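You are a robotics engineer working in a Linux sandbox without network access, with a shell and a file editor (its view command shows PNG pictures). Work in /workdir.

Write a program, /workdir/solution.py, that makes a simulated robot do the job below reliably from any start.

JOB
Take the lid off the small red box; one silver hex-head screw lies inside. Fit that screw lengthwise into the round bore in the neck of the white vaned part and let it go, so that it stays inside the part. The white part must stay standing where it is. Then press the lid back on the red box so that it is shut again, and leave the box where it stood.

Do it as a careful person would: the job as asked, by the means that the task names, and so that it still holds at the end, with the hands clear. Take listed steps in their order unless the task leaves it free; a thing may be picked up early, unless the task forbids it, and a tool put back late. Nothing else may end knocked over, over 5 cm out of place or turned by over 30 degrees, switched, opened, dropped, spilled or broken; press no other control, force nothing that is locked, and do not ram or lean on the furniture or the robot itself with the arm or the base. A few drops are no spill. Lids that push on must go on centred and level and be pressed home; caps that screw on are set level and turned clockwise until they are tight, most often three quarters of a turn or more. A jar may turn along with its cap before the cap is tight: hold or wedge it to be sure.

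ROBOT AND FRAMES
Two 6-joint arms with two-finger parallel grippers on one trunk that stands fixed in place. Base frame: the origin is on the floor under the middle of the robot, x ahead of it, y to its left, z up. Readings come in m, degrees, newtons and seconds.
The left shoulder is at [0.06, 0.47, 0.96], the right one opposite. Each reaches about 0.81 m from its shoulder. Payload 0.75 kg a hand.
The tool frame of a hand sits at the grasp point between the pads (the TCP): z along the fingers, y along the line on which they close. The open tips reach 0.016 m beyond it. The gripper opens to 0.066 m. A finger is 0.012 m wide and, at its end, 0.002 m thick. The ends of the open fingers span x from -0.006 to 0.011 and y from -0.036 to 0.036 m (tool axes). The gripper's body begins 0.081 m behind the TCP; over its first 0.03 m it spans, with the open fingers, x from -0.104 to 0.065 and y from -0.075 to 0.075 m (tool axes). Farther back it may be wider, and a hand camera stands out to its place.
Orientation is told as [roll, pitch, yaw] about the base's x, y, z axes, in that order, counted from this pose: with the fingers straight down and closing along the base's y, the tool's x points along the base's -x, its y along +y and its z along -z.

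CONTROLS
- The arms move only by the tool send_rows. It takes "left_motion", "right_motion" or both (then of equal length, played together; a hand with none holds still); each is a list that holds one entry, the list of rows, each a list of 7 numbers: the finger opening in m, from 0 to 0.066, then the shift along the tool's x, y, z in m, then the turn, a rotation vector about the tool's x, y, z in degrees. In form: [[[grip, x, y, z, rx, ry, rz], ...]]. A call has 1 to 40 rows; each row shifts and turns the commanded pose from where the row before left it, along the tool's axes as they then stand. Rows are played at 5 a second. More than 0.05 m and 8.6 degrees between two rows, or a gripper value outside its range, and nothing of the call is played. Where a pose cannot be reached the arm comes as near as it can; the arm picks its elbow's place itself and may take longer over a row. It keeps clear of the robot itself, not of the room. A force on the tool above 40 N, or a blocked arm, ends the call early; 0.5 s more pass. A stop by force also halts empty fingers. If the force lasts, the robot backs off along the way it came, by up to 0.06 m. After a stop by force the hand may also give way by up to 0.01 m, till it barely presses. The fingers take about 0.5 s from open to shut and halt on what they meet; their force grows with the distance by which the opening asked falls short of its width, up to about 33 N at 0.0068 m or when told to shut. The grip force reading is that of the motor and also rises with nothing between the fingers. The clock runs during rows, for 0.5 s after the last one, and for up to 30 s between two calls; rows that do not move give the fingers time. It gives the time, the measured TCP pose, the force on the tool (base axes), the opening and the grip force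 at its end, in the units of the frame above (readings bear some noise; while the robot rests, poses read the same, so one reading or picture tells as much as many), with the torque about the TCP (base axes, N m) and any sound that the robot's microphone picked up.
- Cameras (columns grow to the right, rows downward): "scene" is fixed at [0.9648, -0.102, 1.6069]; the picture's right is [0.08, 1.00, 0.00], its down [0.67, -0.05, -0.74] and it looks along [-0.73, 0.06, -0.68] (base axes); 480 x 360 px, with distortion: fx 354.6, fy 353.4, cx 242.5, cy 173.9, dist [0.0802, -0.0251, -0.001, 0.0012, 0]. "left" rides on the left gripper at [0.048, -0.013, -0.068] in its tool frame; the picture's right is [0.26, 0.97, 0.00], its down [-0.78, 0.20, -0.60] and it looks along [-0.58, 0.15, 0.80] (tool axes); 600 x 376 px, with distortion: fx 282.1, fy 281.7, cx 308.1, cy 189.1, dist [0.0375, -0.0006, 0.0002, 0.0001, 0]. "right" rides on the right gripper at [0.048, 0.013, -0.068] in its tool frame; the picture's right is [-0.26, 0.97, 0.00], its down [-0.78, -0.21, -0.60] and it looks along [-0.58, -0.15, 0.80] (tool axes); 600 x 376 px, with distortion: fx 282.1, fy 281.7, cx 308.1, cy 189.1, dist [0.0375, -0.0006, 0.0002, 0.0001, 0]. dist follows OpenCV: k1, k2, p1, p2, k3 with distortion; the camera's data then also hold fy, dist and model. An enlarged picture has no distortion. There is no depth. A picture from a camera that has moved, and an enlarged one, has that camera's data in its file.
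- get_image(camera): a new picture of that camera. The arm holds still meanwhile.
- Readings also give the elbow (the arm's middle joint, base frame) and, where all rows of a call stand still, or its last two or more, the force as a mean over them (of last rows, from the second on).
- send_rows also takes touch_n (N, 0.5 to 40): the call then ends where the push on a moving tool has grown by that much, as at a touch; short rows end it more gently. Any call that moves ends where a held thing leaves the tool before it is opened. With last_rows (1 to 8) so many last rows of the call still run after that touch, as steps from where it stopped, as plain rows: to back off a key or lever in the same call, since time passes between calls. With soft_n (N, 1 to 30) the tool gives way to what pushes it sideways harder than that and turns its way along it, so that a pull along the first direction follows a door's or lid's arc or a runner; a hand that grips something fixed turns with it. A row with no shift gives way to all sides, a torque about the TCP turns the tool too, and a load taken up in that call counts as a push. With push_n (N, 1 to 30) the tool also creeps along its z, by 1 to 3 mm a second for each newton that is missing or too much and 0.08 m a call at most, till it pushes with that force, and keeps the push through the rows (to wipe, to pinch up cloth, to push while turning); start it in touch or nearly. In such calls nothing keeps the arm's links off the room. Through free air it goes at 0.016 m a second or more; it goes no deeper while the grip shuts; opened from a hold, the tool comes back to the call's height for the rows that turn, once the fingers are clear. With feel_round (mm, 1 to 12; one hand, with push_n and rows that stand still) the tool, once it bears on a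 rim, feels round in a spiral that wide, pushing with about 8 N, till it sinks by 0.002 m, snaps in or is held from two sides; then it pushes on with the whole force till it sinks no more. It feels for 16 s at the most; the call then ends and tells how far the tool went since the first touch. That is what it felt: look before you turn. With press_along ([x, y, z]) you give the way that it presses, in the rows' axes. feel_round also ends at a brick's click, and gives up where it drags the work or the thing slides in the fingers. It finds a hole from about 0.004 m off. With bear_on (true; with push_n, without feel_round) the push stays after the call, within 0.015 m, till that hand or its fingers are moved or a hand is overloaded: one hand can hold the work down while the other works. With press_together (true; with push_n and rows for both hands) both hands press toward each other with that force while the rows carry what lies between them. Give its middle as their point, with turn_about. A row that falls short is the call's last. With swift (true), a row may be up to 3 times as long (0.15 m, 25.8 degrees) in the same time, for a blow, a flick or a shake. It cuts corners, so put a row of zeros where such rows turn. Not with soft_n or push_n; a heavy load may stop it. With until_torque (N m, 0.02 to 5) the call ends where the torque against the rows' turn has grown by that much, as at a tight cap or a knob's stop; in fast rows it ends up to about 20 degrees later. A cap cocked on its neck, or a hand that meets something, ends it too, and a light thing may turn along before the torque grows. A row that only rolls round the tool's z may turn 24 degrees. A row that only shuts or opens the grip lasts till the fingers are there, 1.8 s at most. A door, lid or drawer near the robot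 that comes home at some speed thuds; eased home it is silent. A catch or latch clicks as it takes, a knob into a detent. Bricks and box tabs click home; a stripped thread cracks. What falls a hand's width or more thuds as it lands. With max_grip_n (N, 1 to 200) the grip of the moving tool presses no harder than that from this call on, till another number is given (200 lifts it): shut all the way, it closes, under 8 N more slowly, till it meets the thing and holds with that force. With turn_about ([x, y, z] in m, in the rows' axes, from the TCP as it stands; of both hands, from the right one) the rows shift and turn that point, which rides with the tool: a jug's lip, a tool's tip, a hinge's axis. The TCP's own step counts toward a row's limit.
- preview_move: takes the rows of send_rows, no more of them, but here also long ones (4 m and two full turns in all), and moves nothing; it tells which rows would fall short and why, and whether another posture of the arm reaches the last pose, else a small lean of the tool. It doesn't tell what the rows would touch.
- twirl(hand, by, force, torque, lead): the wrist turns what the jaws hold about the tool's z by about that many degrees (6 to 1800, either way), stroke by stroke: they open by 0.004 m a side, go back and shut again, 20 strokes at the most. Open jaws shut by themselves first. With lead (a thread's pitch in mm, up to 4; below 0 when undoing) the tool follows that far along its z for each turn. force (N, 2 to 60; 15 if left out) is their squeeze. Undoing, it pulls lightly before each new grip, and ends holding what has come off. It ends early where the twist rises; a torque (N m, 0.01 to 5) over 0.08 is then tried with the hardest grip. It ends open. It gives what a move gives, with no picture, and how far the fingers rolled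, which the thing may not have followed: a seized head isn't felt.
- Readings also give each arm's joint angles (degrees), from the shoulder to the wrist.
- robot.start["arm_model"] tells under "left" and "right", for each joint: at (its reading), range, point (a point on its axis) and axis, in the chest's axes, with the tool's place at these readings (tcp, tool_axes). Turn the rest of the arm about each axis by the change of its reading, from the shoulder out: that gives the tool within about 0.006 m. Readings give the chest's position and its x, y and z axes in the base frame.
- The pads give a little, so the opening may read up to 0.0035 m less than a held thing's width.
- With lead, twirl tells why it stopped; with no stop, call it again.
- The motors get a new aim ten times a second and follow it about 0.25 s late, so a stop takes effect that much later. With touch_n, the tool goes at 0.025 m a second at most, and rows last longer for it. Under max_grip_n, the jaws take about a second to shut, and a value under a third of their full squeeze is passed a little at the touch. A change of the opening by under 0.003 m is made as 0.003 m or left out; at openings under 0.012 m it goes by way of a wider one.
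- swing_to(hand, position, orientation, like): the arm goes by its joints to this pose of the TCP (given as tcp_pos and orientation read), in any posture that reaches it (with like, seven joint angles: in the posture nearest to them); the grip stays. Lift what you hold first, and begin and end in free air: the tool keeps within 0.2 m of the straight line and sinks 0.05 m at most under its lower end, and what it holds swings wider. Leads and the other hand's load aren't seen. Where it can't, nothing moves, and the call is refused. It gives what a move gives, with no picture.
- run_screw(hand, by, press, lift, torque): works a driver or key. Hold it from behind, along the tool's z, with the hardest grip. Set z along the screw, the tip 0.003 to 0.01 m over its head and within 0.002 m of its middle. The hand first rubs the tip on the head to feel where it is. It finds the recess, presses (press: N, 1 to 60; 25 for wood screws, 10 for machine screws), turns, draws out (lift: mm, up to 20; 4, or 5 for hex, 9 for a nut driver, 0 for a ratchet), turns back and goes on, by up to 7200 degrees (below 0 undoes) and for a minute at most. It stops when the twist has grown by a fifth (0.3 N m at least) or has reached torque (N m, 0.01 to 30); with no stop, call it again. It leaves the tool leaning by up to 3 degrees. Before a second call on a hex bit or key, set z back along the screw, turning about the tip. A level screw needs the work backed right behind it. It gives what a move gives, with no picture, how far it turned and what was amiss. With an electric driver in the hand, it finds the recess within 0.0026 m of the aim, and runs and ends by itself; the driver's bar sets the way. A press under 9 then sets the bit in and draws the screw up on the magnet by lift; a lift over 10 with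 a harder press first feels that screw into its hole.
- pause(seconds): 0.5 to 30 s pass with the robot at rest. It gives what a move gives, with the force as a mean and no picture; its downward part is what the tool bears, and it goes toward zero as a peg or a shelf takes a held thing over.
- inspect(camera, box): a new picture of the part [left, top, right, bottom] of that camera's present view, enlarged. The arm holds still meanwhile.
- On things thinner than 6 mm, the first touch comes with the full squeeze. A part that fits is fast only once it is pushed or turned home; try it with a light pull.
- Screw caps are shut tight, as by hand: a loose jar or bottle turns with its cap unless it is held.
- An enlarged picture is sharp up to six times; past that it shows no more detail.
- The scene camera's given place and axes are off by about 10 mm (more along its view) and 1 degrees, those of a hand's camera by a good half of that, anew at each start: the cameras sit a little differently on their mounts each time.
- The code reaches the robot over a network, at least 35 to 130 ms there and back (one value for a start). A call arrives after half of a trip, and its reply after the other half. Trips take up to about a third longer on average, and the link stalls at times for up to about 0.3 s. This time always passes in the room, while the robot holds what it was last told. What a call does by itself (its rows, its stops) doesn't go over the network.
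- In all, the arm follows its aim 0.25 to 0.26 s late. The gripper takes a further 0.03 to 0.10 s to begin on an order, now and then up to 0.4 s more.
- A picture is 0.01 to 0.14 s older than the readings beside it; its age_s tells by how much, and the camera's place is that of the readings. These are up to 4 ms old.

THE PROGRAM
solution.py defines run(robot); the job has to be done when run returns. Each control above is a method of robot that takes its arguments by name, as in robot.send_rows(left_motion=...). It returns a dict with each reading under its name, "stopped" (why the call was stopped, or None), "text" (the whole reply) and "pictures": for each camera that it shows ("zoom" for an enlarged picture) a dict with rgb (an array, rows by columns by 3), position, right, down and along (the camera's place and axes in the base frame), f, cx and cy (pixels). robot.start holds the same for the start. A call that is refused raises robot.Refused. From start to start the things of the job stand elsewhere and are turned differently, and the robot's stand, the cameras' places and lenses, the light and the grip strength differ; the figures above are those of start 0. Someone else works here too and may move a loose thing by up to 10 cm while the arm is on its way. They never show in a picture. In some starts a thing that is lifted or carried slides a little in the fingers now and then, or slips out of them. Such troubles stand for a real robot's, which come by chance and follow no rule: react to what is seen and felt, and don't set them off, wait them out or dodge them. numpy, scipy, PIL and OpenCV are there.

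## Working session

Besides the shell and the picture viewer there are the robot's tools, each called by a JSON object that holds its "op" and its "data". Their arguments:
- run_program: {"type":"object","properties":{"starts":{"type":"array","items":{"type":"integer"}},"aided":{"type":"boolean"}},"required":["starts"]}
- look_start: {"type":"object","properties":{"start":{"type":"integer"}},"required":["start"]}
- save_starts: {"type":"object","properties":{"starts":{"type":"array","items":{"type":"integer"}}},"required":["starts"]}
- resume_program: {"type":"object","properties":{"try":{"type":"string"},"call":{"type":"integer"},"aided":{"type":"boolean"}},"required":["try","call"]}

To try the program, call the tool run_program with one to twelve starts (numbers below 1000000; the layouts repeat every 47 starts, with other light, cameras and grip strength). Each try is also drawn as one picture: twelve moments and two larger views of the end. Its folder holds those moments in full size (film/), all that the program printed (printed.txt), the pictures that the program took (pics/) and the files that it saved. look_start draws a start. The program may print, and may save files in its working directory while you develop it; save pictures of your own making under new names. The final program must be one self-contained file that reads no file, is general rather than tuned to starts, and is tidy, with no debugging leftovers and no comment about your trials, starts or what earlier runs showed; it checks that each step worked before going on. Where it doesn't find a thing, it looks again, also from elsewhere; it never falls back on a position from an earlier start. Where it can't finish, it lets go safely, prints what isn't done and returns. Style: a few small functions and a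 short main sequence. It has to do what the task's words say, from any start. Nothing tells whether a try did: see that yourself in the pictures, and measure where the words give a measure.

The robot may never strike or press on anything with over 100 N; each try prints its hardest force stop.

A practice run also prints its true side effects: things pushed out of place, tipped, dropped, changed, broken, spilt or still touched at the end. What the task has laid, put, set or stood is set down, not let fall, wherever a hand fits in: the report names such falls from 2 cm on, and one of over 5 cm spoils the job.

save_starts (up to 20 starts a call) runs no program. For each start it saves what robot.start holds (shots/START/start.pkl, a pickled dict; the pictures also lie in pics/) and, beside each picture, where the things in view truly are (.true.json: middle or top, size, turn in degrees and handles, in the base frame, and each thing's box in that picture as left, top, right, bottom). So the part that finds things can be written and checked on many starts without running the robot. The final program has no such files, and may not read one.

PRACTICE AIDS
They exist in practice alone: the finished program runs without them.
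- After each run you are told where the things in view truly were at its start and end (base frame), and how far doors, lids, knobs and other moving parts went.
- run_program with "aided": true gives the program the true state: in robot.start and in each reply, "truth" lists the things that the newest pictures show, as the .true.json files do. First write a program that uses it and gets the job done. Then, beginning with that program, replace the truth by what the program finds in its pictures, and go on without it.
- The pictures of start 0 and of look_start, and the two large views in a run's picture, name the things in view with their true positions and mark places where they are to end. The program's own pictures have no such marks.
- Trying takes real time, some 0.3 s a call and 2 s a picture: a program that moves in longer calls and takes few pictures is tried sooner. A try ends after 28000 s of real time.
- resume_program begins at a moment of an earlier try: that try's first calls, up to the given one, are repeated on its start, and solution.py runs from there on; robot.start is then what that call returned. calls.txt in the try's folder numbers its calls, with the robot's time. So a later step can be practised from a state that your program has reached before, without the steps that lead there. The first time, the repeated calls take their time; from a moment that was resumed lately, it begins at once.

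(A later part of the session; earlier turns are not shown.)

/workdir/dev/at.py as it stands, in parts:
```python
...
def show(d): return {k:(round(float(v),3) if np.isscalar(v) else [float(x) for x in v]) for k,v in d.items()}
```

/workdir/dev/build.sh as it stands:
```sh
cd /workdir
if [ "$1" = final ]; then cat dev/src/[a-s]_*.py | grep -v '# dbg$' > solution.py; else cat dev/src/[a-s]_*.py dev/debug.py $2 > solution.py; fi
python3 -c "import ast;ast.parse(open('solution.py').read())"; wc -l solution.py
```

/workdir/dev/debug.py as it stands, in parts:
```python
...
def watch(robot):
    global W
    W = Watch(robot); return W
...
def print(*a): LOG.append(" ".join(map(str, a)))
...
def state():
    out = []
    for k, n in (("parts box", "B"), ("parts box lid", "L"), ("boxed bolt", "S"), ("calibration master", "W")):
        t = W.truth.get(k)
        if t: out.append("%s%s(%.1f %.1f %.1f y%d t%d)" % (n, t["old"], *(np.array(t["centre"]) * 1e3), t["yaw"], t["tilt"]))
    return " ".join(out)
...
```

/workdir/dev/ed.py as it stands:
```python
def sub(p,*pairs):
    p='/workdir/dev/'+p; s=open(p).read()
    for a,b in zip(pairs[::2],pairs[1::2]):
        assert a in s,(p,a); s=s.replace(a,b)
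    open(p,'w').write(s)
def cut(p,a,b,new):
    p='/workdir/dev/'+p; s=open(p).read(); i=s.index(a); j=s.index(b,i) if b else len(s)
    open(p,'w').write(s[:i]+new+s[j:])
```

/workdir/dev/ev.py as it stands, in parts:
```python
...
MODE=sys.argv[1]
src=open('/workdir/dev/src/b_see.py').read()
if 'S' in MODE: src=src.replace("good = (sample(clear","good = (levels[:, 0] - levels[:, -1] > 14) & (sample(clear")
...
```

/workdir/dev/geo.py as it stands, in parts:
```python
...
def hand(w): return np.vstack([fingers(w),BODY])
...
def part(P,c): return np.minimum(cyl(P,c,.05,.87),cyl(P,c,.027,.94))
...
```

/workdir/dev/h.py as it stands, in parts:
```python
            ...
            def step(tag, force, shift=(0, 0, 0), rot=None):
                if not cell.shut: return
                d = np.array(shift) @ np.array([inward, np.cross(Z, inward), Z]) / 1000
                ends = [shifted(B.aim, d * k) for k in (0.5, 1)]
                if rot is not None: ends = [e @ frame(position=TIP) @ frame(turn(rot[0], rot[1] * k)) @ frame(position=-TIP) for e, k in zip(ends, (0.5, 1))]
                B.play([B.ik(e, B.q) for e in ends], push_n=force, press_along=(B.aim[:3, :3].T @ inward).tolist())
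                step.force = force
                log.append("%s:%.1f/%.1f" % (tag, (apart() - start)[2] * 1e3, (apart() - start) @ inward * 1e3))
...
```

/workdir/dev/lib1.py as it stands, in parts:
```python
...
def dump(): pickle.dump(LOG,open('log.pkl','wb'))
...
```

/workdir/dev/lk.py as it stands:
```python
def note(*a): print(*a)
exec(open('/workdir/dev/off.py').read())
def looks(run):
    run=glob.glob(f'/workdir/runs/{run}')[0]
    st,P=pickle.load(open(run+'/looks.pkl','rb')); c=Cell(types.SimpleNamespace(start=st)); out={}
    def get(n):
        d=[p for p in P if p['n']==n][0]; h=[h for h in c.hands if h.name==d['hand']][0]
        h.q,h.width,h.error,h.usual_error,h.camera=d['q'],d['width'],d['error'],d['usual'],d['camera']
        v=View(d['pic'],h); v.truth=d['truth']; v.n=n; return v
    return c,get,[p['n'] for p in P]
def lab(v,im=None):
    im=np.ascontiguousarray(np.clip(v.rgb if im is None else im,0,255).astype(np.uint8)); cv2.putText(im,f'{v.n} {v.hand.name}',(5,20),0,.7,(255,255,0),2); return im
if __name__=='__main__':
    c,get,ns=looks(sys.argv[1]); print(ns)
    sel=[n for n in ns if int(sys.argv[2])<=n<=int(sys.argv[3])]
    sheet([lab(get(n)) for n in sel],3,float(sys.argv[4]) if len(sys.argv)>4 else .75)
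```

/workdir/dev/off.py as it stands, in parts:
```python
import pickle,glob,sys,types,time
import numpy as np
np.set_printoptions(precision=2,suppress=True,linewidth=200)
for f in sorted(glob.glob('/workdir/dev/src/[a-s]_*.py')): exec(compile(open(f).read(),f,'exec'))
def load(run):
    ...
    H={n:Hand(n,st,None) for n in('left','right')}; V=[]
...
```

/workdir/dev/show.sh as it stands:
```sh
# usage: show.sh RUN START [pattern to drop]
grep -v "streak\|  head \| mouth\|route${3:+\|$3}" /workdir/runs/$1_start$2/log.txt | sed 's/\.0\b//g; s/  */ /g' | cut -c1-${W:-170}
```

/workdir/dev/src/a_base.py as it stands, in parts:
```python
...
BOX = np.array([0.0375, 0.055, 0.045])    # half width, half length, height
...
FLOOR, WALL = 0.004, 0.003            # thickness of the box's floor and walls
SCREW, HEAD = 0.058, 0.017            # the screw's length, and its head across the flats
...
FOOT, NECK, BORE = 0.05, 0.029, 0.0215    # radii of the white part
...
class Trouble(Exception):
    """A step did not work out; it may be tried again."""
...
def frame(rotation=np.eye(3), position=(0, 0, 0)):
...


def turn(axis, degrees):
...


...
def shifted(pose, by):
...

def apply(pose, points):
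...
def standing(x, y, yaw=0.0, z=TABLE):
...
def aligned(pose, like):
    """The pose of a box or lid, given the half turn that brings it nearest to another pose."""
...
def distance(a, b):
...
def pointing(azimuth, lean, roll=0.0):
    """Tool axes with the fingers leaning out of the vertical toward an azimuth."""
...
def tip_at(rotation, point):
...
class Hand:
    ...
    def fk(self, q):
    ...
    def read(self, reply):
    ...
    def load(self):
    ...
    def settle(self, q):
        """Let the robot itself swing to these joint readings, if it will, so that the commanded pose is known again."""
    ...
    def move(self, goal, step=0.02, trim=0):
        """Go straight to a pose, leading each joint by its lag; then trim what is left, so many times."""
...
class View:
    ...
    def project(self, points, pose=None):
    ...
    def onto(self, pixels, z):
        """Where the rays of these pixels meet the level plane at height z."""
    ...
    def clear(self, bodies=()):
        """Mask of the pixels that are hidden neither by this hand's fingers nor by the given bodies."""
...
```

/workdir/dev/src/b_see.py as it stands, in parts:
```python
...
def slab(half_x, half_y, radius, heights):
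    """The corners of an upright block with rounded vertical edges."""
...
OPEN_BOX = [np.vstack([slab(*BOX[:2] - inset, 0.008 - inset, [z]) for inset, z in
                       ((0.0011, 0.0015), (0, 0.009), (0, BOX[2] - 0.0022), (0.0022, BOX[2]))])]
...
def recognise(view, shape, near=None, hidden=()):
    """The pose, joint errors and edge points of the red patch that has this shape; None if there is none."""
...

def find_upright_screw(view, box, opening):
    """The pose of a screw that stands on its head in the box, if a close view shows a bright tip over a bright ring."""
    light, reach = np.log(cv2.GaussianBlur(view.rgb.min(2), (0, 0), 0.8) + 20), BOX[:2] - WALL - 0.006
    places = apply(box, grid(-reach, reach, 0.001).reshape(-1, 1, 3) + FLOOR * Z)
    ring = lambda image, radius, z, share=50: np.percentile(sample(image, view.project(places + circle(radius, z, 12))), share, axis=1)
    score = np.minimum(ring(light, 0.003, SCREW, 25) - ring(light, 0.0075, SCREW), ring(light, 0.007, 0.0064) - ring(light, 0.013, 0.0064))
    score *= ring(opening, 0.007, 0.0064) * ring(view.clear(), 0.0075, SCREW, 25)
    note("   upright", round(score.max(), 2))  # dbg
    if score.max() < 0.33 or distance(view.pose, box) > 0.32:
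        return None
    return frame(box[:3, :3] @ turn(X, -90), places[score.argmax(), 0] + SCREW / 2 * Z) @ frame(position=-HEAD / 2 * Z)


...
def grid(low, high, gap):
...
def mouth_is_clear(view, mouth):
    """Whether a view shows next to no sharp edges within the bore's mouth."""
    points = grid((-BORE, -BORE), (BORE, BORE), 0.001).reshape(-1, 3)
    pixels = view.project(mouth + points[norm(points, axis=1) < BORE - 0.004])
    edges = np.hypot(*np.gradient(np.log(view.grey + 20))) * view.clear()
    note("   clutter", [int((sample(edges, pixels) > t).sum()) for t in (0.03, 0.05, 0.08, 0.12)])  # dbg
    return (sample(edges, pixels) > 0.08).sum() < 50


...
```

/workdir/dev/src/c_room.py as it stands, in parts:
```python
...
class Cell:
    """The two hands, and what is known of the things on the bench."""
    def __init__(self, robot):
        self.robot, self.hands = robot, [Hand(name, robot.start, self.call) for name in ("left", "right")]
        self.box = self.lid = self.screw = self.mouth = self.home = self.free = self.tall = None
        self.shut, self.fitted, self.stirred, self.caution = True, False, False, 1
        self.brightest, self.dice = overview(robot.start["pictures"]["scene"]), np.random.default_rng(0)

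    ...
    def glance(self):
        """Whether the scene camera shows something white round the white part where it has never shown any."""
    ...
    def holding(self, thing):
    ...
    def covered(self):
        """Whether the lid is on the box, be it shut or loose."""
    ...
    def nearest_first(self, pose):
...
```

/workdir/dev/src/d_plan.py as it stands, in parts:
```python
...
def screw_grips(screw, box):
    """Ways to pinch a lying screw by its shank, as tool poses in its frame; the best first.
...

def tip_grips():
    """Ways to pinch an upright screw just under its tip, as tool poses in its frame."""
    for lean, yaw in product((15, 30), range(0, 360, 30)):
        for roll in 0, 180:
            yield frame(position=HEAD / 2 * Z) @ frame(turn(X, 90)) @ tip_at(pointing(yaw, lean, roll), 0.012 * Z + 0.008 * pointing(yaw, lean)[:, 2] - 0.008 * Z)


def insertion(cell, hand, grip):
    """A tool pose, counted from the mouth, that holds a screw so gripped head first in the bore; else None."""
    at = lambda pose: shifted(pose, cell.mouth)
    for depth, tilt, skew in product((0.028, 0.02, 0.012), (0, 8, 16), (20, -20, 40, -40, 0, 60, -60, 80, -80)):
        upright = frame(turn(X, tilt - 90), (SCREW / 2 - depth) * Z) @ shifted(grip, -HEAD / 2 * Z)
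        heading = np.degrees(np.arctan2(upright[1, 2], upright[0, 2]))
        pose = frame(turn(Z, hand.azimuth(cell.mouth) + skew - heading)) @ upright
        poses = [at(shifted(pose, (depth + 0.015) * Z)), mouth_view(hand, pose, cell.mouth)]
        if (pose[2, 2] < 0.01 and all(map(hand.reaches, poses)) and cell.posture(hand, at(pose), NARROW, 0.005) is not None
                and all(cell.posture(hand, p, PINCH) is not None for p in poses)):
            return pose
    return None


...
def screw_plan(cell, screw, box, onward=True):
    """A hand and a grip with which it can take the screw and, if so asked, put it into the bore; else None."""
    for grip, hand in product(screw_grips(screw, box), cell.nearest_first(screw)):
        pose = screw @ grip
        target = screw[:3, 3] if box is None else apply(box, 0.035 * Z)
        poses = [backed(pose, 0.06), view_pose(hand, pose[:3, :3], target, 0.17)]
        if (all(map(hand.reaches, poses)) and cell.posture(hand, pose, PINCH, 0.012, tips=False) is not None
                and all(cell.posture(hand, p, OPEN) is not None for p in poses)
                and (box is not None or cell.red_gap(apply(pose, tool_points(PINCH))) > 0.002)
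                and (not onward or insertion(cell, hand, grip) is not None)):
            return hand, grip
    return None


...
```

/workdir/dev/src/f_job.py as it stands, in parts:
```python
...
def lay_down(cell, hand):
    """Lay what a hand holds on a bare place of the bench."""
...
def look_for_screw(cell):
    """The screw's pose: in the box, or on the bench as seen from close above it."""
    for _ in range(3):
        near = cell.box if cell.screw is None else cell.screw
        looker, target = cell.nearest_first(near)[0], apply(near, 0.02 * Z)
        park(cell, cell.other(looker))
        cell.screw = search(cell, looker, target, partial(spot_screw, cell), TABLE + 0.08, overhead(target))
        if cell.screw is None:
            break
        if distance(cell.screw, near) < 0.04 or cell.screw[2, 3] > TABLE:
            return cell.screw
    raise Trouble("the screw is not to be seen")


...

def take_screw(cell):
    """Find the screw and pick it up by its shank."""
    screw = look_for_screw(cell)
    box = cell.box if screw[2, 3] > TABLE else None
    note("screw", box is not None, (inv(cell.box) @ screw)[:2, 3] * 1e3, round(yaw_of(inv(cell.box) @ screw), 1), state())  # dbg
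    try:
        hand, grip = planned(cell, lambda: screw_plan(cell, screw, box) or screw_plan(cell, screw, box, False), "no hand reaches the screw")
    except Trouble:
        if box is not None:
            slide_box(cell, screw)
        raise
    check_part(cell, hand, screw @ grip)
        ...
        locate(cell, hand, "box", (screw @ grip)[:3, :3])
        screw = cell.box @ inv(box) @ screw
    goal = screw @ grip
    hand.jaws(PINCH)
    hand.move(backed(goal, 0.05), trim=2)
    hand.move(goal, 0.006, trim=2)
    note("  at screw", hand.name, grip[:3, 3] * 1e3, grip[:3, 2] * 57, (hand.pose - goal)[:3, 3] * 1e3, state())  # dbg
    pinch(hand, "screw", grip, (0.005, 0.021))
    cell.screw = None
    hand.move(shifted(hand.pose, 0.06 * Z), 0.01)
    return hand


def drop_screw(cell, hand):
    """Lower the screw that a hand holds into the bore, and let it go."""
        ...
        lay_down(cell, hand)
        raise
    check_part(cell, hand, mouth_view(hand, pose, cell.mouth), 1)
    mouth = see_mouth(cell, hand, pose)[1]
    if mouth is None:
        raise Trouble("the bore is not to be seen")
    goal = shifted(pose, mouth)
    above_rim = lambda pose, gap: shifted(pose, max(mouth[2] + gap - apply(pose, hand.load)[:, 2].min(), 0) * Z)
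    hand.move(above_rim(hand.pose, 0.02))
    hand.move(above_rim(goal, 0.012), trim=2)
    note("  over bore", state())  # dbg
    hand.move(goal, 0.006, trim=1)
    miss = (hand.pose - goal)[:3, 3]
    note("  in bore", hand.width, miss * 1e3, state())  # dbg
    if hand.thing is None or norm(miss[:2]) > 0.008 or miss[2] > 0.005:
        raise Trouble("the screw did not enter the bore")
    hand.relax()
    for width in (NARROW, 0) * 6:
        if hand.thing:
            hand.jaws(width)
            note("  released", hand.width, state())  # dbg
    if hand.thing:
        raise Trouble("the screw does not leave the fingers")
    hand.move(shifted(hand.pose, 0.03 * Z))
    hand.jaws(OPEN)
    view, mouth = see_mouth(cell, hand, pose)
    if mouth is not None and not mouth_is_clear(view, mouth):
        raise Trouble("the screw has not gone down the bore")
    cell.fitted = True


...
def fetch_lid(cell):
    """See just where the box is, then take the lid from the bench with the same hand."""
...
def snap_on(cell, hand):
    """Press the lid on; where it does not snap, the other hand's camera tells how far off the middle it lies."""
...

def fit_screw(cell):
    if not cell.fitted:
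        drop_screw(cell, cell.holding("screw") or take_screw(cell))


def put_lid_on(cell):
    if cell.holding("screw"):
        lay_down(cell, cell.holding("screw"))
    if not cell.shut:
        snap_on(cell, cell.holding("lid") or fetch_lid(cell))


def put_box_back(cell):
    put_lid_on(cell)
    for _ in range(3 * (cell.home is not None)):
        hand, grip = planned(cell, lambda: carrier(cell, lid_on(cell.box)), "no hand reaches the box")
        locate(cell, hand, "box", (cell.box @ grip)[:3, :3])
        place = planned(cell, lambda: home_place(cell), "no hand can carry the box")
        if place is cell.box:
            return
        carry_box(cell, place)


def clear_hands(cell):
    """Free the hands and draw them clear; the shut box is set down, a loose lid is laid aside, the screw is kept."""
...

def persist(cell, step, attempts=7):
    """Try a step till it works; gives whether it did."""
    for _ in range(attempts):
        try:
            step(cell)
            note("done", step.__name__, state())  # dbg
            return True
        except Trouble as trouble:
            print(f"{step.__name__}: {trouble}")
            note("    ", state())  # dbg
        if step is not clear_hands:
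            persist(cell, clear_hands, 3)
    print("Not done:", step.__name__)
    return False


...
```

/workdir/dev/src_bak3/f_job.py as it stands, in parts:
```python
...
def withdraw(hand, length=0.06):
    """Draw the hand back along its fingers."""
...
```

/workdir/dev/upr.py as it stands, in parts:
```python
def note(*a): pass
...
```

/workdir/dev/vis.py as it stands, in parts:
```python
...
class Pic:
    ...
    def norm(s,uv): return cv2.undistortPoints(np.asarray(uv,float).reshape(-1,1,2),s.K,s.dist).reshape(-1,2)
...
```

```bash
cd /workdir/dev && python3 - <<'EOF'
exec(open('/workdir/dev/ed.py').read())
cut('src/d_plan.py','def tip_grips','def insertion(cell','''def tip_grips():
    """Ways to pinch an upright screw just under its tip, as tool poses in its frame."""
    rotations = (turn(Y, side) @ pointing(90, lean, roll) for lean, side, roll in product((75, 60), range(0, 360, 30), (0, 180)))
    return [tip_at(rotation, -0.022 * Y + HEAD / 2 * Z + 0.0075 * rotation[:, 2]) for rotation in rotations]


''')
sub('src/d_plan.py','''    for grip, hand in product(screw_grips(screw, box), cell.nearest_first(screw)):''',
'''    for grip, hand in product(tip_grips() if screw[2, 1] < -0.5 else screw_grips(screw, box), cell.nearest_first(screw)):''')
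sub('src/c_room.py','self.shut, self.fitted, self.stirred','self.shut, self.offered, self.stirred')
sub('src/f_job.py','''    """The screw's pose: in the box, or on the bench as seen from close above it."""''',
'''    """The screw's pose: in the box, or on the bench as seen from close above it; None if it does not show."""''',
'''            return cell.screw
    raise Trouble("the screw is not to be seen")
''','''            return cell.screw
    return None
''',
'''def take_screw(cell):
    """Find the screw and pick it up by its shank."""
    screw = look_for_screw(cell)
''','''def take_screw(cell, screw):
    """Pick the screw up by its shank."""
''',
'''    cell.screw = None
    hand.move(shifted(hand.pose, 0.06 * Z), 0.01)
    return hand
''','''    cell.screw, cell.offered = None, False
    hand.move(shifted(hand.pose, 0.06 * Z), 0.01)
''',
'''    hand.move(above_rim(hand.pose, 0.02))
''','''    hand.move(above_rim(hand.pose, 0.02))
    cell.offered = True
''',
'''        raise Trouble("the screw has not gone down the bore")
    cell.fitted = True
''','''        raise Trouble("the screw has not gone down the bore")
''')
cut('src/f_job.py','def fit_screw','def put_box_back','''def fit_screw(cell):
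    """Bring the screw into the bore; one that has left the fingers over the bore, and shows nowhere else, is in the part."""
    if not cell.holding("screw"):
        screw = look_for_screw(cell)
        if screw is None and cell.offered:
            return
        if screw is None:
            raise Trouble("the screw is not to be seen")
        take_screw(cell, screw)
    if not cell.holding("screw"):
        raise Trouble("the screw slipped from the fingers")
    drop_screw(cell, cell.holding("screw"))


def put_lid_on(cell):
    if not cell.shut:
        snap_on(cell, cell.holding("lid") or fetch_lid(cell))


''')
cut('src/f_job.py','def persist',None,'''def withdraw(cell):
    if cell.holding("screw"):
        lay_down(cell, cell.holding("screw"))
    clear_hands(cell)


def persist(cell, step, attempts=7):
    """Try a step till it works; gives whether it did."""
    for _ in range(attempts):
        try:
            step(cell)
            note("done", step.__name__, state())  # dbg
            return True
        except Trouble as trouble:
            print(f"{step.__name__}: {trouble}")
            note("    ", state())  # dbg
        if step is not clear_hands:
            persist(cell, clear_hands, 3)
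    return False


def run(robot):
    robot = watch(robot)  # dbg
    cell, to_do = Cell(robot), [survey, take_lid_off, fit_screw, put_lid_on, put_box_back]
    while to_do and persist(cell, to_do[0]):
        to_do.pop(0)
    if not persist(cell, withdraw, 3):
        to_do.append(withdraw)
    print("Not done: " + ", ".join(step.__name__ for step in to_do) if to_do else "Done.")
''')
EOF
cat > x_up.py <<'EOF'
def _run(robot):
    robot = watch(robot); cell = Cell(robot)
    d = pickle.loads(__import__("base64").b64decode(BLOB)); s = d["s"]
    cell.free, cell.tall = d["free"], d["tall"]
    cell.box, cell.lid, cell.mouth, cell.shut, cell.home = s['box'], s['lid'], s['mouth'], s['shut'], s['home']
    for h, e in zip(cell.hands, s['hands']):
        for k in ("error", "usual_error", "camera"): setattr(h, k, e[k])
        h.white = 150; h.settle(h.q)
    to_do = [fit_screw, put_lid_on, put_box_back]
    while to_do and persist(cell, to_do[0]):
        to_do.pop(0)
    persist(cell, withdraw, 3)
    print(to_do)
EOF
grep -n "arm_model\|start\[" src/*.py; sed -n 140,146p ../runs/136_start182/calls.txt | cut -c1-150
```

```text
src/a_base.py:122:        model, joints = start["arm_model"][name], [0, 1, 3, 4, 5, 6]
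src/a_base.py:123:        chest = frame(np.transpose(start["chest axes"]), start["chest position"])
src/a_base.py:138:        self.mount = inv(self.aim) @ camera_pose(start["pictures"][name])
src/c_room.py:70:        self.brightest, self.dice = overview(robot.start["pictures"]["scene"]), np.random.default_rng(0)
140 312.5 s send_rows
141 313.4 s send_rows
142 314.6 s send_rows
143 315.4 s swing_to
144 322.5 s send_rows
145 322.6 s get_image
146 323.6 s send_rows
```

```bash
cd /workdir && cat > dev/mkres.py <<'EOF'
import pickle,sys,base64,zlib,glob
run=glob.glob('/workdir/runs/'+sys.argv[1])[0]; n=int(sys.argv[2]); steps=sys.argv[3]
st,P=pickle.load(open(run+'/looks.pkl','rb')); S,free,tall=pickle.load(open(run+'/states.pkl','rb'))
for k in('left','right'): st['pictures'][k]=dict(st['pictures'][k],rgb=None)
blob=base64.b64encode(zlib.compress(pickle.dumps(dict(st=st,s=S[n+1],free=free,tall=tall)))).decode()
open('/workdir/dev/x_res.py','w').write(f'''BLOB = "{blob}"
def _run(robot):
    d = pickle.loads(__import__("zlib").decompress(__import__("base64").b64decode(BLOB))); s = d["s"]
    robot = watch(robot); now = robot.start; robot.start = d["st"]; cell = Cell(robot)
    cell.free, cell.tall = d["free"], d["tall"]
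    cell.box, cell.lid, cell.mouth, cell.shut, cell.home = s['box'], s['lid'], s['mouth'], s['shut'], s['home']
    for h, e in zip(cell.hands, s['hands']):
        for k in ("error", "usual_error", "camera", "thing", "hold", "grip"): setattr(h, k, e[k])
        h.white = 150; h.read(now); h.aim = h.fk(h.q); h.settle(h.q)
    cell.glance()
    to_do = [{steps}]
    while to_do and persist(cell, to_do[0], 3):
        to_do.pop(0)
    persist(cell, withdraw, 3)
    print(to_do)
''')
EOF
python3 dev/mkres.py 136_start182 143 "fit_screw, put_lid_on, put_box_back" && bash dev/build.sh "" dev/x_res.py
```

```text
1795 solution.py
```

{"op": "resume_program", "data": {"try": "136_start182", "call": 143, "aided": true}}

```text
start 182: the program ran to its end; ended at 537 s after 142 calls; force stops 0; side effects: none; picture: runs/138_start182/film.png
truly, at the start (base frame, m): parts box middle [0.43, 0.052, 0.802], turned -90.0 degrees; calibration master middle [0.353, 0.188, 0.86], turned 97.0 degrees; parts box lid middle [0.43, 0.052, 0.835], turned -90.0 degrees; wing nut middle [0.37, 0.402, 0.79], turned -90.0 degrees
truly, at the end (base frame, m): parts box middle [0.439, 0.067, 0.802], turned -91.0 degrees; boxed bolt middle [0.352, 0.191, 0.834], turned 154.0 degrees; calibration master middle [0.353, 0.188, 0.86], turned 97.0 degrees; wing nut middle [0.37, 0.402, 0.79], turned -90.0 degrees; parts box lid middle [0.478, 0.224, 0.79], turned -89.0 degrees
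fit_screw: the fingers missed the screw
fit_screw: stopped in row 5 (left hand): the held thing left the tool; the commanded pose is now the measured 
fit_screw: the screw has not gone down the bore
[<function fit_screw at 0x7f2b17d8e8e0>, <function put_lid_on at 0x7f2b17d8e980>, <function put_box_back at 0x
cpu 7 sim 537.0 calls 142 | B(439.0 67.0 802.0 y-91 t0) L(478.0 224.0 790.0 y-89 t0) S(352.0 191.0 834.0 y154 t94) W(353.0 188.0 860.0 y97 t0)
```

```bash
cd /workdir && W=190 bash dev/show.sh 138 182 | cut -c1-210; grep -n "upright\|clutter\|mouth" runs/138_start182/log.txt; python3 dev/lk.py 138_start182 0 200 0.62
```

```text
 3 glance 5 t94) W(353 188 860 y97 t0)
 11 upright 0.42
 11 screw True [-16.5 -47.5] 0 B(439 67 802 y-91 t0) L(478 224 790 y-89 t0) S(445 88 812 y107 t94) W(353 188 860 y97 t0)
 24 located box left [3.9 0.8] -0.3 [ 0. 0. -0.2 -0.4 -0.7 -0.2] ('off', array([ 9.4, -2.6]))
 31 at screw left [ -0. -29.4 13.6] [ 0. 55.1 -14.8] [ 1.4 -0.8 1.2] B(439 67 802 y-91 t0) L(478 224 790 y-89 t0) S(445 88 812 y107 t94) W(353 188 860 y97 t0)
 33 gripped screw 0 B(439 67 802 y-91 t0) L(478 224 790 y-89 t0) S(445 88 812 y107 t94) W(353 188 860 y97 t0)
fit_screw: the fingers missed the screw
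 33 B(439 67 802 y-91 t0) L(478 224 790 y-89 t0) S(445 88 812 y107 t94) W(353 188 860 y97 t0)
 41 done clear_hands B(439 67 802 y-91 t0) L(478 224 790 y-89 t0) S(445 88 812 y107 t94) W(353 188 860 y97 t0)
 49 upright 0.41
 49 screw True [3.5 9.5] -0 B(439 67 802 y-91 t0) L(478 224 790 y-89 t0) S(445 88 812 y107 t94) W(353 188 860 y97 t0)
 60 located box left [10.1 4.3] -1.4 [ 0.1 -0. -0.2 -0.3 -0.4 -0.1] ('off', array([ 7.1, -2.9]))
 65 at screw left [ -0. -29.4 13.6] [ 0. 55.1 -14.8] [-0.5 -0.3 0.1] B(439 67 802 y-91 t0) L(478 224 790 y-89 t0) S(445 88 812 y107 t94) W(353 188 860 y97 t0)
 67 gripped screw 0.0085 B(439 67 802 y-91 t0) L(478 224 790 y-89 t0) S(444 88 812 y106 t94) W(353 188 860 y97 t0)
 TEXT 68 stopped in row 5 (left hand): the held thing left the tool; the commanded pose is now the measured one
fit_screw: stopped in row 5 (left hand): the held thing left the tool; the commanded pose is now the measured one
 68 B(439 67 802 y-91 t0) L(478 224 790 y-89 t0) S(444 89 812 y112 t94) W(353 188 860 y97 t0)
 73 done clear_hands B(439 67 802 y-91 t0) L(478 224 790 y-89 t0) S(444 89 812 y112 t94) W(353 188 860 y97 t0)
 83 upright 0.26
 95 upright 0.62
 95 screw True [ 4.5 10.5] -0 B(439 67 802 y-91 t0) L(478 224 790 y-89 t0) S(444 89 812 y112 t94) W(353 188 860 y97 t0)
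107 located box left [8.5 2.2] -0.4 [ 0.1 -0. -0.1 -0.4 -0.4 -0.1] ('off', array([ 7.4, -2.3]))
114 at screw left [ -0. -29.4 13.6] [ 0. 55.1 -14.8] [-0.9 -0.3 -1.3] B(439 67 802 y-91 t0) L(478 224 790 y-89 t0) S(444 89 812 y112 t94) W(353 188 860 y97 t0)
116 gripped screw 0.0085 B(439 67 802 y-91 t0) L(478 224 790 y-89 t0) S(445 90 812 y108 t94) W(353 188 860 y97 t0)
128 over bore B(439 67 802 y-91 t0) L(478 224 790 y-89 t0) S(354 189 976 y162 t98) W(353 188 860 y97 t0)
130 in bore 0.0085 [-0.2 -0.1 -0.3] B(439 67 802 y-91 t0) L(478 224 790 y-89 t0) S(353 188 936 y162 t98) W(353 188 860 y97 t0)
132 released 0.0265 B(439 67 802 y-91 t0) L(478 224 790 y-89 t0) S(352 191 834 y156 t94) W(353 188 860 y97 t0)
133 released 0 B(439 67 802 y-91 t0) L(478 224 790 y-89 t0) S(352 191 834 y154 t94) W(353 188 860 y97 t0)
137 clutter [288, 196, 96, 48]
fit_screw: the screw has not gone down the bore
137 B(439 67 802 y-91 t0) L(478 224 790 y-89 t0) S(352 191 834 y154 t94) W(353 188 860 y97 t0)
140 done clear_hands B(439 67 802 y-91 t0) L(478 224 790 y-89 t0) S(352 191 834 y154 t94) W(353 188 860 y97 t0)
142 done withdraw B(439 67 802 y-91 t0) L(478 224 790 y-89 t0) S(352 191 834 y154 t94) W(353 188 860 y97 t0)
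[<function fit_screw at 0x7f2b17d8e8e0>, <function put_lid_on at 0x7f2b17d8e980>, <function put_box_back at 0x7f2b17d8ea20>]
cpu 7 sim 537 calls 142
4: 11    upright 0.42
7: 14    mouth [355.3 185.6 936.4] 0.22 0.5 True
16: 49    upright 0.41
18: 52    mouth [354.8 185.3 935.8] 0.13 0.55 True
30: 83    upright 0.26
34: 95    upright 0.62
37: 99    mouth [354.6 185.1 935.9] 0.14 0.51 True
41:122    mouth [356.6 186.7 936.9] 0.34 0.48 True
42:124    mouth [356.4 185.5 935.8] 0.2 0.42 True
47:137    mouth [356.6 185.8 935.1] 0.25 0.47 True
48:137    clutter [288, 196, 96, 48]Traceback (most recent call last):
  File "/workdir/dev/lk.py", line 14, in <module>
    c,get,ns=looks(sys.argv[1]); print(ns)
             ~~~~~^^^^^^^^^^^^^
  File "/workdir/dev/lk.py", line 5, in looks
    st,P=pickle.load(open(run+'/looks.pkl','rb')); c=Cell(types.SimpleNamespace(start=st)); out={}
                                                     ~~~~^^^^^^^^^^^^^^^^^^^^^^^^^^^^^^^^^
  File "/workdir/dev/src/c_room.py", line 67, in __init__
    self.robot, self.hands = robot, [Hand(name, robot.start, self.call) for name in ("left", "right")]
                                     ~~~~^^^^^^^^^^^^^^^^^^^^^^^^^^^^^^
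  File "/workdir/dev/src/a_base.py", line 138, in __init__
    self.mount = inv(self.aim) @ camera_pose(start["pictures"][name])
                                             ~~~~~~~~~~~~~~~~~^^^^^^
KeyError: 'left'
```

View /workdir/dev/v.png

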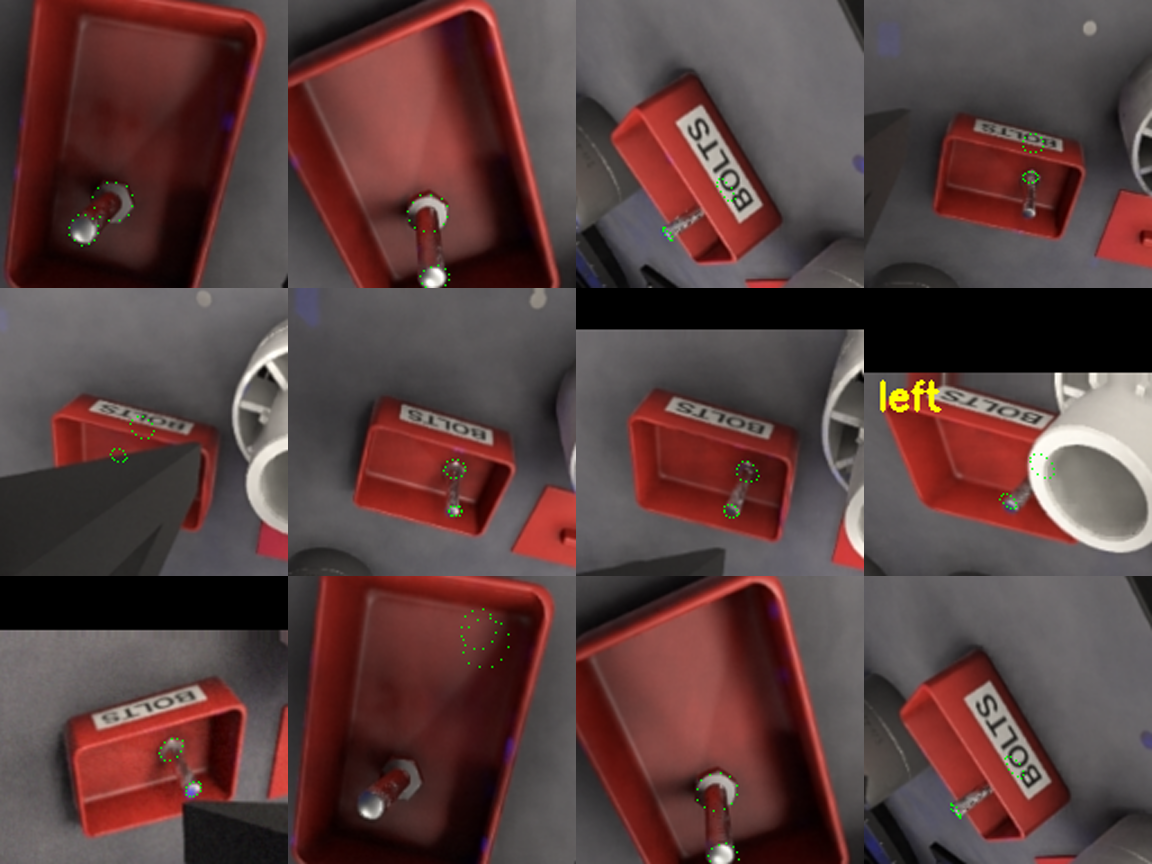

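```bash
cd /workdir && python3 - <<'EOF'
import pickle
st,_=pickle.load(open('runs/136_start182/looks.pkl','rb')); _,P=pickle.load(open('runs/138_start182/looks.pkl','rb'))
pickle.dump((st,P),open('runs/138_start182/looks.pkl','wb'))
EOF
python3 dev/lk.py 138_start182 0 200 0.62
```

```text
[11, 14, 24, 49, 52, 60, 83, 85, 95, 99, 107, 122, 124, 137]
```

View /workdir/dev/v.png

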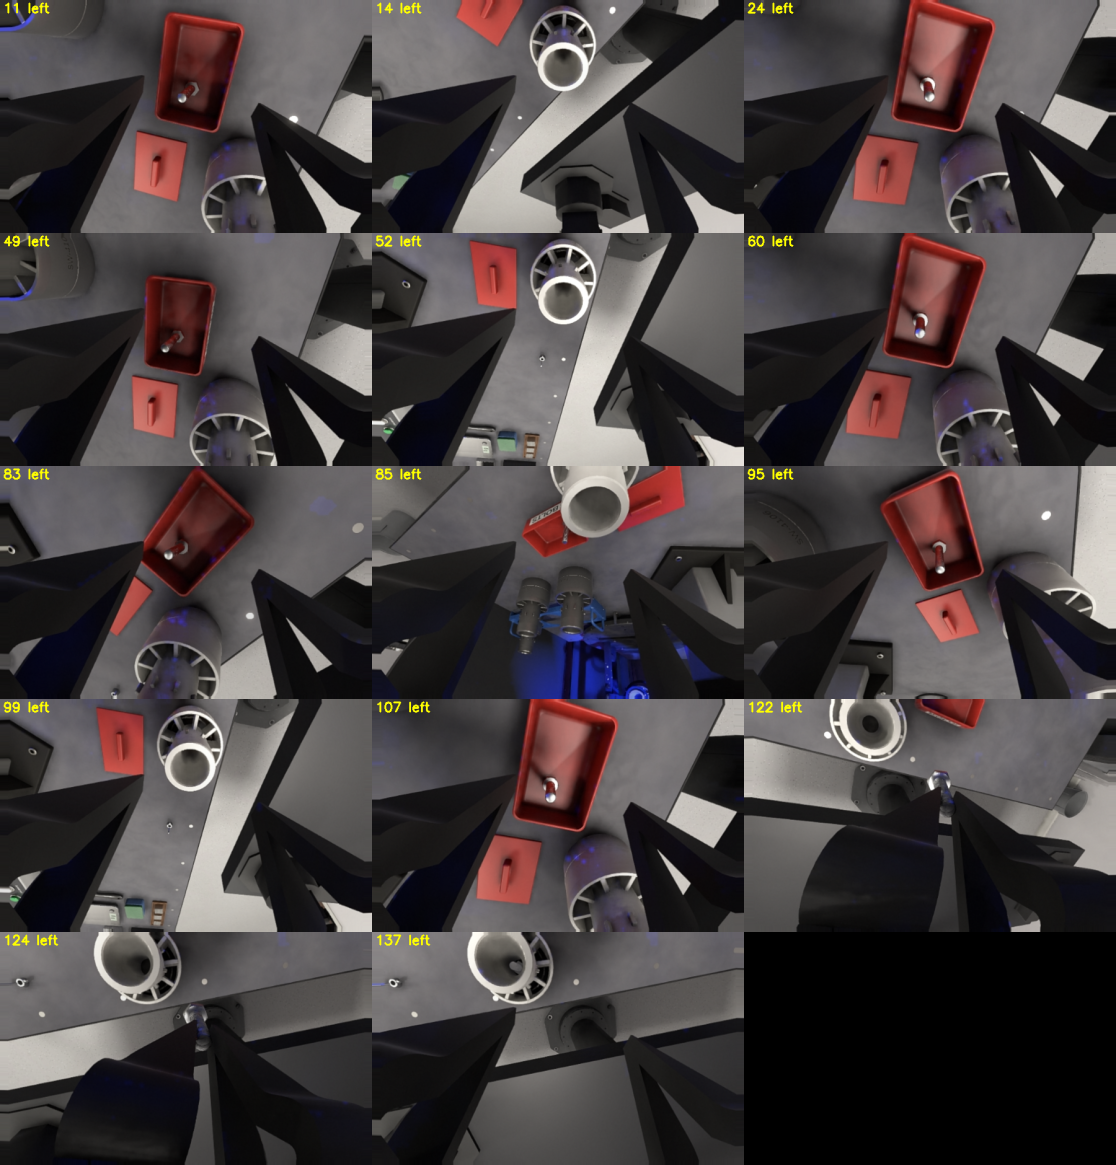

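```bash
cd /workdir/dev && python3 - <<'EOF'
exec(open('/workdir/dev/ed.py').read())
sub('src/b_see.py','''    score = np.minimum(ring(light, 0.003, SCREW, 25) - ring(light, 0.0075, SCREW), ring(light, 0.007, 0.0064) - ring(light, 0.013, 0.0064))
    score *= ring(opening, 0.007, 0.0064) * ring(view.clear(), 0.0075, SCREW, 25)
''','''    tip = (ring(light, 0.003, SCREW, 25) - ring(light, 0.0075, SCREW)) * ring(view.clear(), 0.0075, SCREW, 25)
    head = (ring(light, 0.007, 0.0064, 60) - ring(light, 0.013, 0.0064)) * ring(opening, 0.007, 0.0064)
    score = np.minimum(tip, 2 * head)
''','score.max() < 0.33','score.max() < 0.6',
'''    """Whether a view shows next to no sharp edges within the bore's mouth."""
    points = grid((-BORE, -BORE), (BORE, BORE), 0.001).reshape(-1, 3)
    pixels = view.project(mouth + points[norm(points, axis=1) < BORE - 0.004])
''','''    """Whether a view shows next to no sharp edges on the upper wall of the bore."""
    points = grid((-BORE, -BORE), (BORE, BORE), 0.001).reshape(-1, 3)
    pixels = view.project(mouth + points[norm(points, axis=1) < BORE - 0.004])
    pixels = pixels[norm((view.onto(pixels, mouth[2] - 0.06) - mouth)[:, :2], axis=1) > BORE]
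''')
EOF
cat > upr.py <<'EOF'
def note(*a):
    global SC
    if 'upright' in a[0]: SC=a[1]
exec(open('/workdir/dev/lk.py').read().split("if __name__")[0].replace('def note(*a): print(*a)',''))
def trial(run, sel=None):
    c,get,ns=looks(run)
    for n in ns:
        if sel and not sel[0]<=n<=sel[1]: continue
        v=get(n); t=v.truth
        if 'boxed bolt' not in t: continue
        b,s,l=t['parts box'],t['boxed bolt'],t['parts box lid']
        if norm(np.subtract(b['centre'],l['centre'])[:2])<.09: continue
        box=standing(*b['centre'][:2],b['yaw']+90)
        px=v.project(box[:3,3][None])[0]
        if not(40<px[0]<560 and 40<px[1]<336) or distance(v.pose,box)>.33: continue
        f=recognise(v,OPEN_BOX,box)
        if not f: continue
        v.hand.error=f[1]; fb=aligned(f[0],box)
        p=find_upright_screw(v,fb,v.covered(apply(fb, slab(*BOX[:2] - WALL, 0.003, [BOX[2]])), 0)&v.clear())
        tr=apply(fb@inv(box),np.array(s['centre']))
        OUT.append((run,n,s['tilt'],float(SC),None if p is None else (apply(p,HEAD/2*Z)-tr)[:2]*1e3))
OUT=[]
trial('136_start182',(143,690)); trial('138_start182',(0,110)); [print(o) for o in OUT]; OUT=[]
for run in sorted(glob.glob('/workdir/runs/13[4-6]_start*')):
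    r=run.split('/')[-1]
    if r!='136_start182': trial(r)
OUT.sort(key=lambda o:-o[3]); print(len(OUT)); [print(o) for o in OUT[:8]]
c,get,ns=looks('138_start182'); v=get(137)
def note(*a): print(*a)
print(mouth_is_clear(v,np.array([356.6,185.8,935.1])/1e3))
EOF
python3 upr.py
```

```text
('136_start182', 151, 94, 0.9100000262260437, array([-1.13, -2.1 ]))
('136_start182', 172, 94, 1.440000057220459, array([-1.14, -4.1 ]))
('136_start182', 246, 94, 0.9900000095367432, array([-1.13, -2.1 ]))
('136_start182', 260, 94, 1.3899999856948853, array([-0.14, -3.1 ]))
('136_start182', 332, 94, 0.9100000262260437, array([-1.13, -2.1 ]))
('136_start182', 348, 94, 1.4700000286102295, array([-0.14, -3.1 ]))
('136_start182', 420, 94, 0.8799999952316284, array([-1.13, -2.1 ]))
('136_start182', 436, 94, 1.309999942779541, array([-0.14, -3.1 ]))
('136_start182', 506, 94, 1.0099999904632568, array([-1.13, -2.1 ]))
('136_start182', 530, 94, 1.4800000190734863, array([-0.14, -3.1 ]))
('136_start182', 602, 94, 0.8700000047683716, array([-1.13, -2.1 ]))
('136_start182', 619, 94, 1.3799999952316284, array([-0.14, -3.1 ]))
('138_start182', 11, 94, 0.9300000071525574, array([-1.13, -2.1 ]))
('138_start182', 24, 94, 0.6399999856948853, array([-13.46, -57.03]))
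('138_start182', 49, 94, 0.9599999785423279, array([-2.08, -3.14]))
('138_start182', 60, 94, 0.7099999785423279, array([17.86, -1.2 ]))
('138_start182', 83, 94, 1.1299999952316284, array([-0.11, -3.08]))
('138_start182', 95, 94, 1.4500000476837158, array([-0.12, -3.08]))
('138_start182', 107, 94, 0.6499999761581421, array([-12.43, -58.02]))
117
('136_start213', 171, 0, 1.0199999809265137, array([-17.9 ,  17.13]))
('136_start214', 116, 0, 0.8899999856948853, array([-10.65,  21.45]))
('135_start190', 113, 60, 0.8799999952316284, array([ 3.32, 24.08]))
('134_start176', 102, 0, 0.8700000047683716, array([-10.03,  22.57]))
('136_start217', 132, 0, 0.8700000047683716, array([-13.53,  18.36]))
('134_start176', 109, 0, 0.8299999833106995, array([-4.69, -7.2 ]))
('134_start187', 120, 0, 0.8199999928474426, array([-13.59,  19.44]))
('136_start210', 123, 0, 0.8100000023841858, array([-9.12, 21.63]))
   clutter [4, 0, 0, 0]
True
```

```bash
cd /workdir/dev && python3 - <<'EOF'
exec(open('/workdir/dev/ed.py').read())
cut('src/b_see.py','def find_upright_screw','    places = apply(box, grid','''def find_upright_screw(view, box, opening):
    """The pose of a screw that stands on its head in the box, if a close view shows a bright tip over a grey ring."""
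    rgb, reach = np.log(cv2.GaussianBlur(view.rgb, (0, 0), 0.8) + 20), BOX[:2] - WALL - 0.006
    light, grey = rgb.min(2), -np.ptp(rgb, axis=2)
''')
sub('src/b_see.py','(ring(light, 0.007, 0.0064, 60) - ring(light, 0.013, 0.0064))','(ring(grey, 0.007, 0.0064, 60) - ring(grey, 0.013, 0.0064))','score.max() < 0.6','score.max() < 0.1')
EOF
python3 upr.py
```

```text
('136_start182', 151, 94, 0.7699999809265137, array([-0.13, -2.1 ]))
('136_start182', 172, 94, 0.8500000238418579, array([-0.14, -3.1 ]))
('136_start182', 246, 94, 0.7300000190734863, array([-0.13, -2.1 ]))
('136_start182', 260, 94, 0.8100000023841858, array([-0.14, -3.1 ]))
('136_start182', 332, 94, 0.7699999809265137, array([-0.13, -2.1 ]))
('136_start182', 348, 94, 0.8299999833106995, array([-0.14, -3.1 ]))
('136_start182', 420, 94, 0.7699999809265137, array([-0.13, -2.1 ]))
('136_start182', 436, 94, 0.7599999904632568, array([-0.14, -3.1 ]))
('136_start182', 506, 94, 0.7300000190734863, array([-1.13, -3.1 ]))
('136_start182', 530, 94, 0.8100000023841858, array([ 0.86, -3.1 ]))
('136_start182', 602, 94, 0.75, array([-1.13, -3.1 ]))
('136_start182', 619, 94, 0.8100000023841858, array([-0.14, -3.1 ]))
('138_start182', 11, 94, 0.75, array([-0.13, -2.1 ]))
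('138_start182', 24, 94, 0.5099999904632568, array([ 18.53, -59.21]))
('138_start182', 49, 94, 0.6899999976158142, array([-1.08, -3.12]))
('138_start182', 60, 94, 0.4699999988079071, array([ 15.54, -60.19]))
('138_start182', 83, 94, 0.5899999737739563, array([-0.11, -3.08]))
('138_start182', 95, 94, 0.8399999737739563, array([-0.12, -3.08]))
('138_start182', 107, 94, 0.550000011920929, array([ 0.87, -2.09]))
117
('136_start213', 171, 0, 1.0, array([-18.03,  15.72]))
('134_start186', 139, 0, 0.8700000047683716, array([-12.31,  22.59]))
('134_start178', 133, 60, 0.800000011920929, array([-22.77,  12.36]))
('134_start181', 187, 0, 0.6600000262260437, array([-23.3 ,  13.94]))
('135_start193', 106, 0, 0.6600000262260437, array([ 4.65, -8.92]))
('135_start199', 111, 0, 0.6399999856948853, array([-19.02,  17.07]))
('136_start210', 126, 0, 0.6100000143051147, array([ -5.51, -11.24]))
('134_start178', 144, 60, 0.5600000023841858, array([-12.67,  20.51]))
   clutter [4, 0, 0, 0]
True
```

```bash
cd /workdir/dev && python3 - <<'EOF'
exec(open('/workdir/dev/ed.py').read())
sub('src/b_see.py','score.max() < 0.1','score.max() < 0.55')
EOF
cd .. && sed -i 's/to_do\[0\], 3)/to_do[0])/' dev/mkres.py && python3 dev/mkres.py 136_start182 143 "fit_screw, put_lid_on, put_box_back" && bash dev/build.sh "" dev/x_res.py
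```

```text
1798 solution.py
```

{"op": "resume_program", "data": {"try": "136_start182", "call": 143, "aided": true}}

```text
start 182: the program ran to its end; ended at 583 s after 191 calls; force stops 0; side effects: none; picture: runs/139_start182/film.png
truly, at the start (base frame, m): parts box middle [0.43, 0.052, 0.802], turned -90.0 degrees; calibration master middle [0.353, 0.188, 0.86], turned 97.0 degrees; parts box lid middle [0.43, 0.052, 0.835], turned -90.0 degrees; wing nut middle [0.37, 0.402, 0.79], turned -90.0 degrees
truly, at the end (base frame, m): parts box middle [0.434, 0.054, 0.802], turned -90.0 degrees; calibration master middle [0.353, 0.188, 0.86], turned 97.0 degrees
truly, parts that move: spray can button slides from 0 (shut) to 4 (open) mm: -0 at the start, -0 to -0 on the way, -0 at the end
[]
cpu 15 sim 582.8 calls 191 | B(434.0 54.0 802.0 y-90 t0) L~(434.0 54.0 835.0 y-90 t0) S~(353.0 189.0 834.0 y175 t94) W(353.0 188.0 860.0 y97 t0)
```

```bash
cd /workdir/dev && python3 - <<'EOF'
exec(open('/workdir/dev/ed.py').read())
sub('src/f_job.py','''        if screw is None and cell.offered:
            return
''','''        if screw is None and cell.offered:
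            print("The screw was not seen to go down the bore, but it shows nowhere else.")
            return
''')
EOF
cd .. && bash dev/build.sh final && grep -n "note(\|state(\|dbg\|truth\|watch\|pickle\|open(" solution.py; python3 - <<'EOF'
import ast,re,builtins
src=open('/workdir/solution.py').read(); t=ast.parse(src)
names=[n.name for n in ast.walk(t) if isinstance(n,(ast.FunctionDef,ast.ClassDef))]
names+=[x.id for n in t.body if isinstance(n,ast.Assign) for tg in n.targets for x in ast.walk(tg) if isinstance(x,ast.Name)]
names+=[a.asname or a.name for n in t.body if isinstance(n,(ast.Import,ast.ImportFrom)) for a in n.names]
print('unused top:',[n for n in names if len(re.findall(r'\b'+n+r'\b',src))<2])
for f in ast.walk(t):
    if isinstance(f,ast.FunctionDef):
        st={x.id for x in ast.walk(f) if isinstance(x,ast.Name) and isinstance(x.ctx,ast.Store)}|{a.arg for a in f.args.args}
        ld={x.id for x in ast.walk(f) if isinstance(x,ast.Name) and isinstance(x.ctx,ast.Load)}
        if st-ld-{'_','self'}: print(f.name,'unused',st-ld)
alln={x.id for x in ast.walk(t) if isinstance(x,ast.Name) and isinstance(x.ctx,ast.Store)}|{a.arg for a in ast.walk(t) if isinstance(a,ast.arg)}|set(names)|set(dir(builtins))|{h.name for h in ast.walk(t) if isinstance(h,ast.ExceptHandler)}
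print('undefined',{x.id for x in ast.walk(t) if isinstance(x,ast.Name)}-alln)
at={x.attr for x in ast.walk(t) if isinstance(x,ast.Attribute) and isinstance(x.ctx,ast.Store)}
print('attrs never read',at-{x.attr for x in ast.walk(t) if isinstance(x,ast.Attribute) and isinstance(x.ctx,ast.Load)})
print(max(map(len,src.splitlines())), sum(len(l)>140 for l in src.splitlines()))
EOF
grep -n "#" solution.py | grep -v "# ------"; cp solution.py dev/final_140.py
```

```text
1684 solution.py
unused top: ['run']
undefined set()
attrs never read set()
154 2
15:TABLE = 0.78                          # height of the bench; all lengths in m
16:BOX = np.array([0.0375, 0.055, 0.045])    # half width, half length, height
19:FLOOR, WALL = 0.004, 0.003            # thickness of the box's floor and walls
20:SCREW, HEAD = 0.058, 0.017            # the screw's length, and its head across the flats
22:FOOT, NECK, BORE = 0.05, 0.029, 0.0215    # radii of the white part
23:OPEN, NARROW, PINCH = 0.066, 0.026, 0.02    # openings of the fingers
24:TIP = np.array([0.003, 0.0, 0.016])   # middle of the fingertips in the tool frame
26:DOWN = np.diag([-1.0, 1.0, -1.0])     # the tool's axes with the fingers straight down
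27:STIFFNESS = np.degrees([2.9, 4.3, 4.5, 1.05, 0.95, 1.0])    # of the joints, in N m/rad
135:        self.thing, self.hold = None, frame()    # what the fingers hold, and its pose in the tool frame
388:    legible = clear & (cv2.erode(cv2.blur(view.rgb[..., 0], (3, 3)), np.ones((9, 9))) > 10)    # black may be red in shadow
682:FIXTURES = np.array([[[0.51, 0.12, 1.17], [9, 9, 9]],       # blocks of the room to keep out of: the scanner's leads,
683:                     [[0.57, 0.02, 1.05], [9, 9, 9]],       # the scanner,
684:                     [[0.42, -9, 0], [9, -0.40, 9]],        # the side wall of the booth,
685:                     [[-9, -9, 0], [0.2, 9, 0.83]]])        # and the robot's own stand
1131:SWEEPS = ((0, 0.06), (0, 0.0), (15, 0.03))    # lean of the hand, and where a row of views begins
1399:STROKES = ((5, 0), (8, 0), (9, 0), (9, 0)) + ((9, 0.01), (9, -0.01)) * 3    # force in N, and the place along the wall
```

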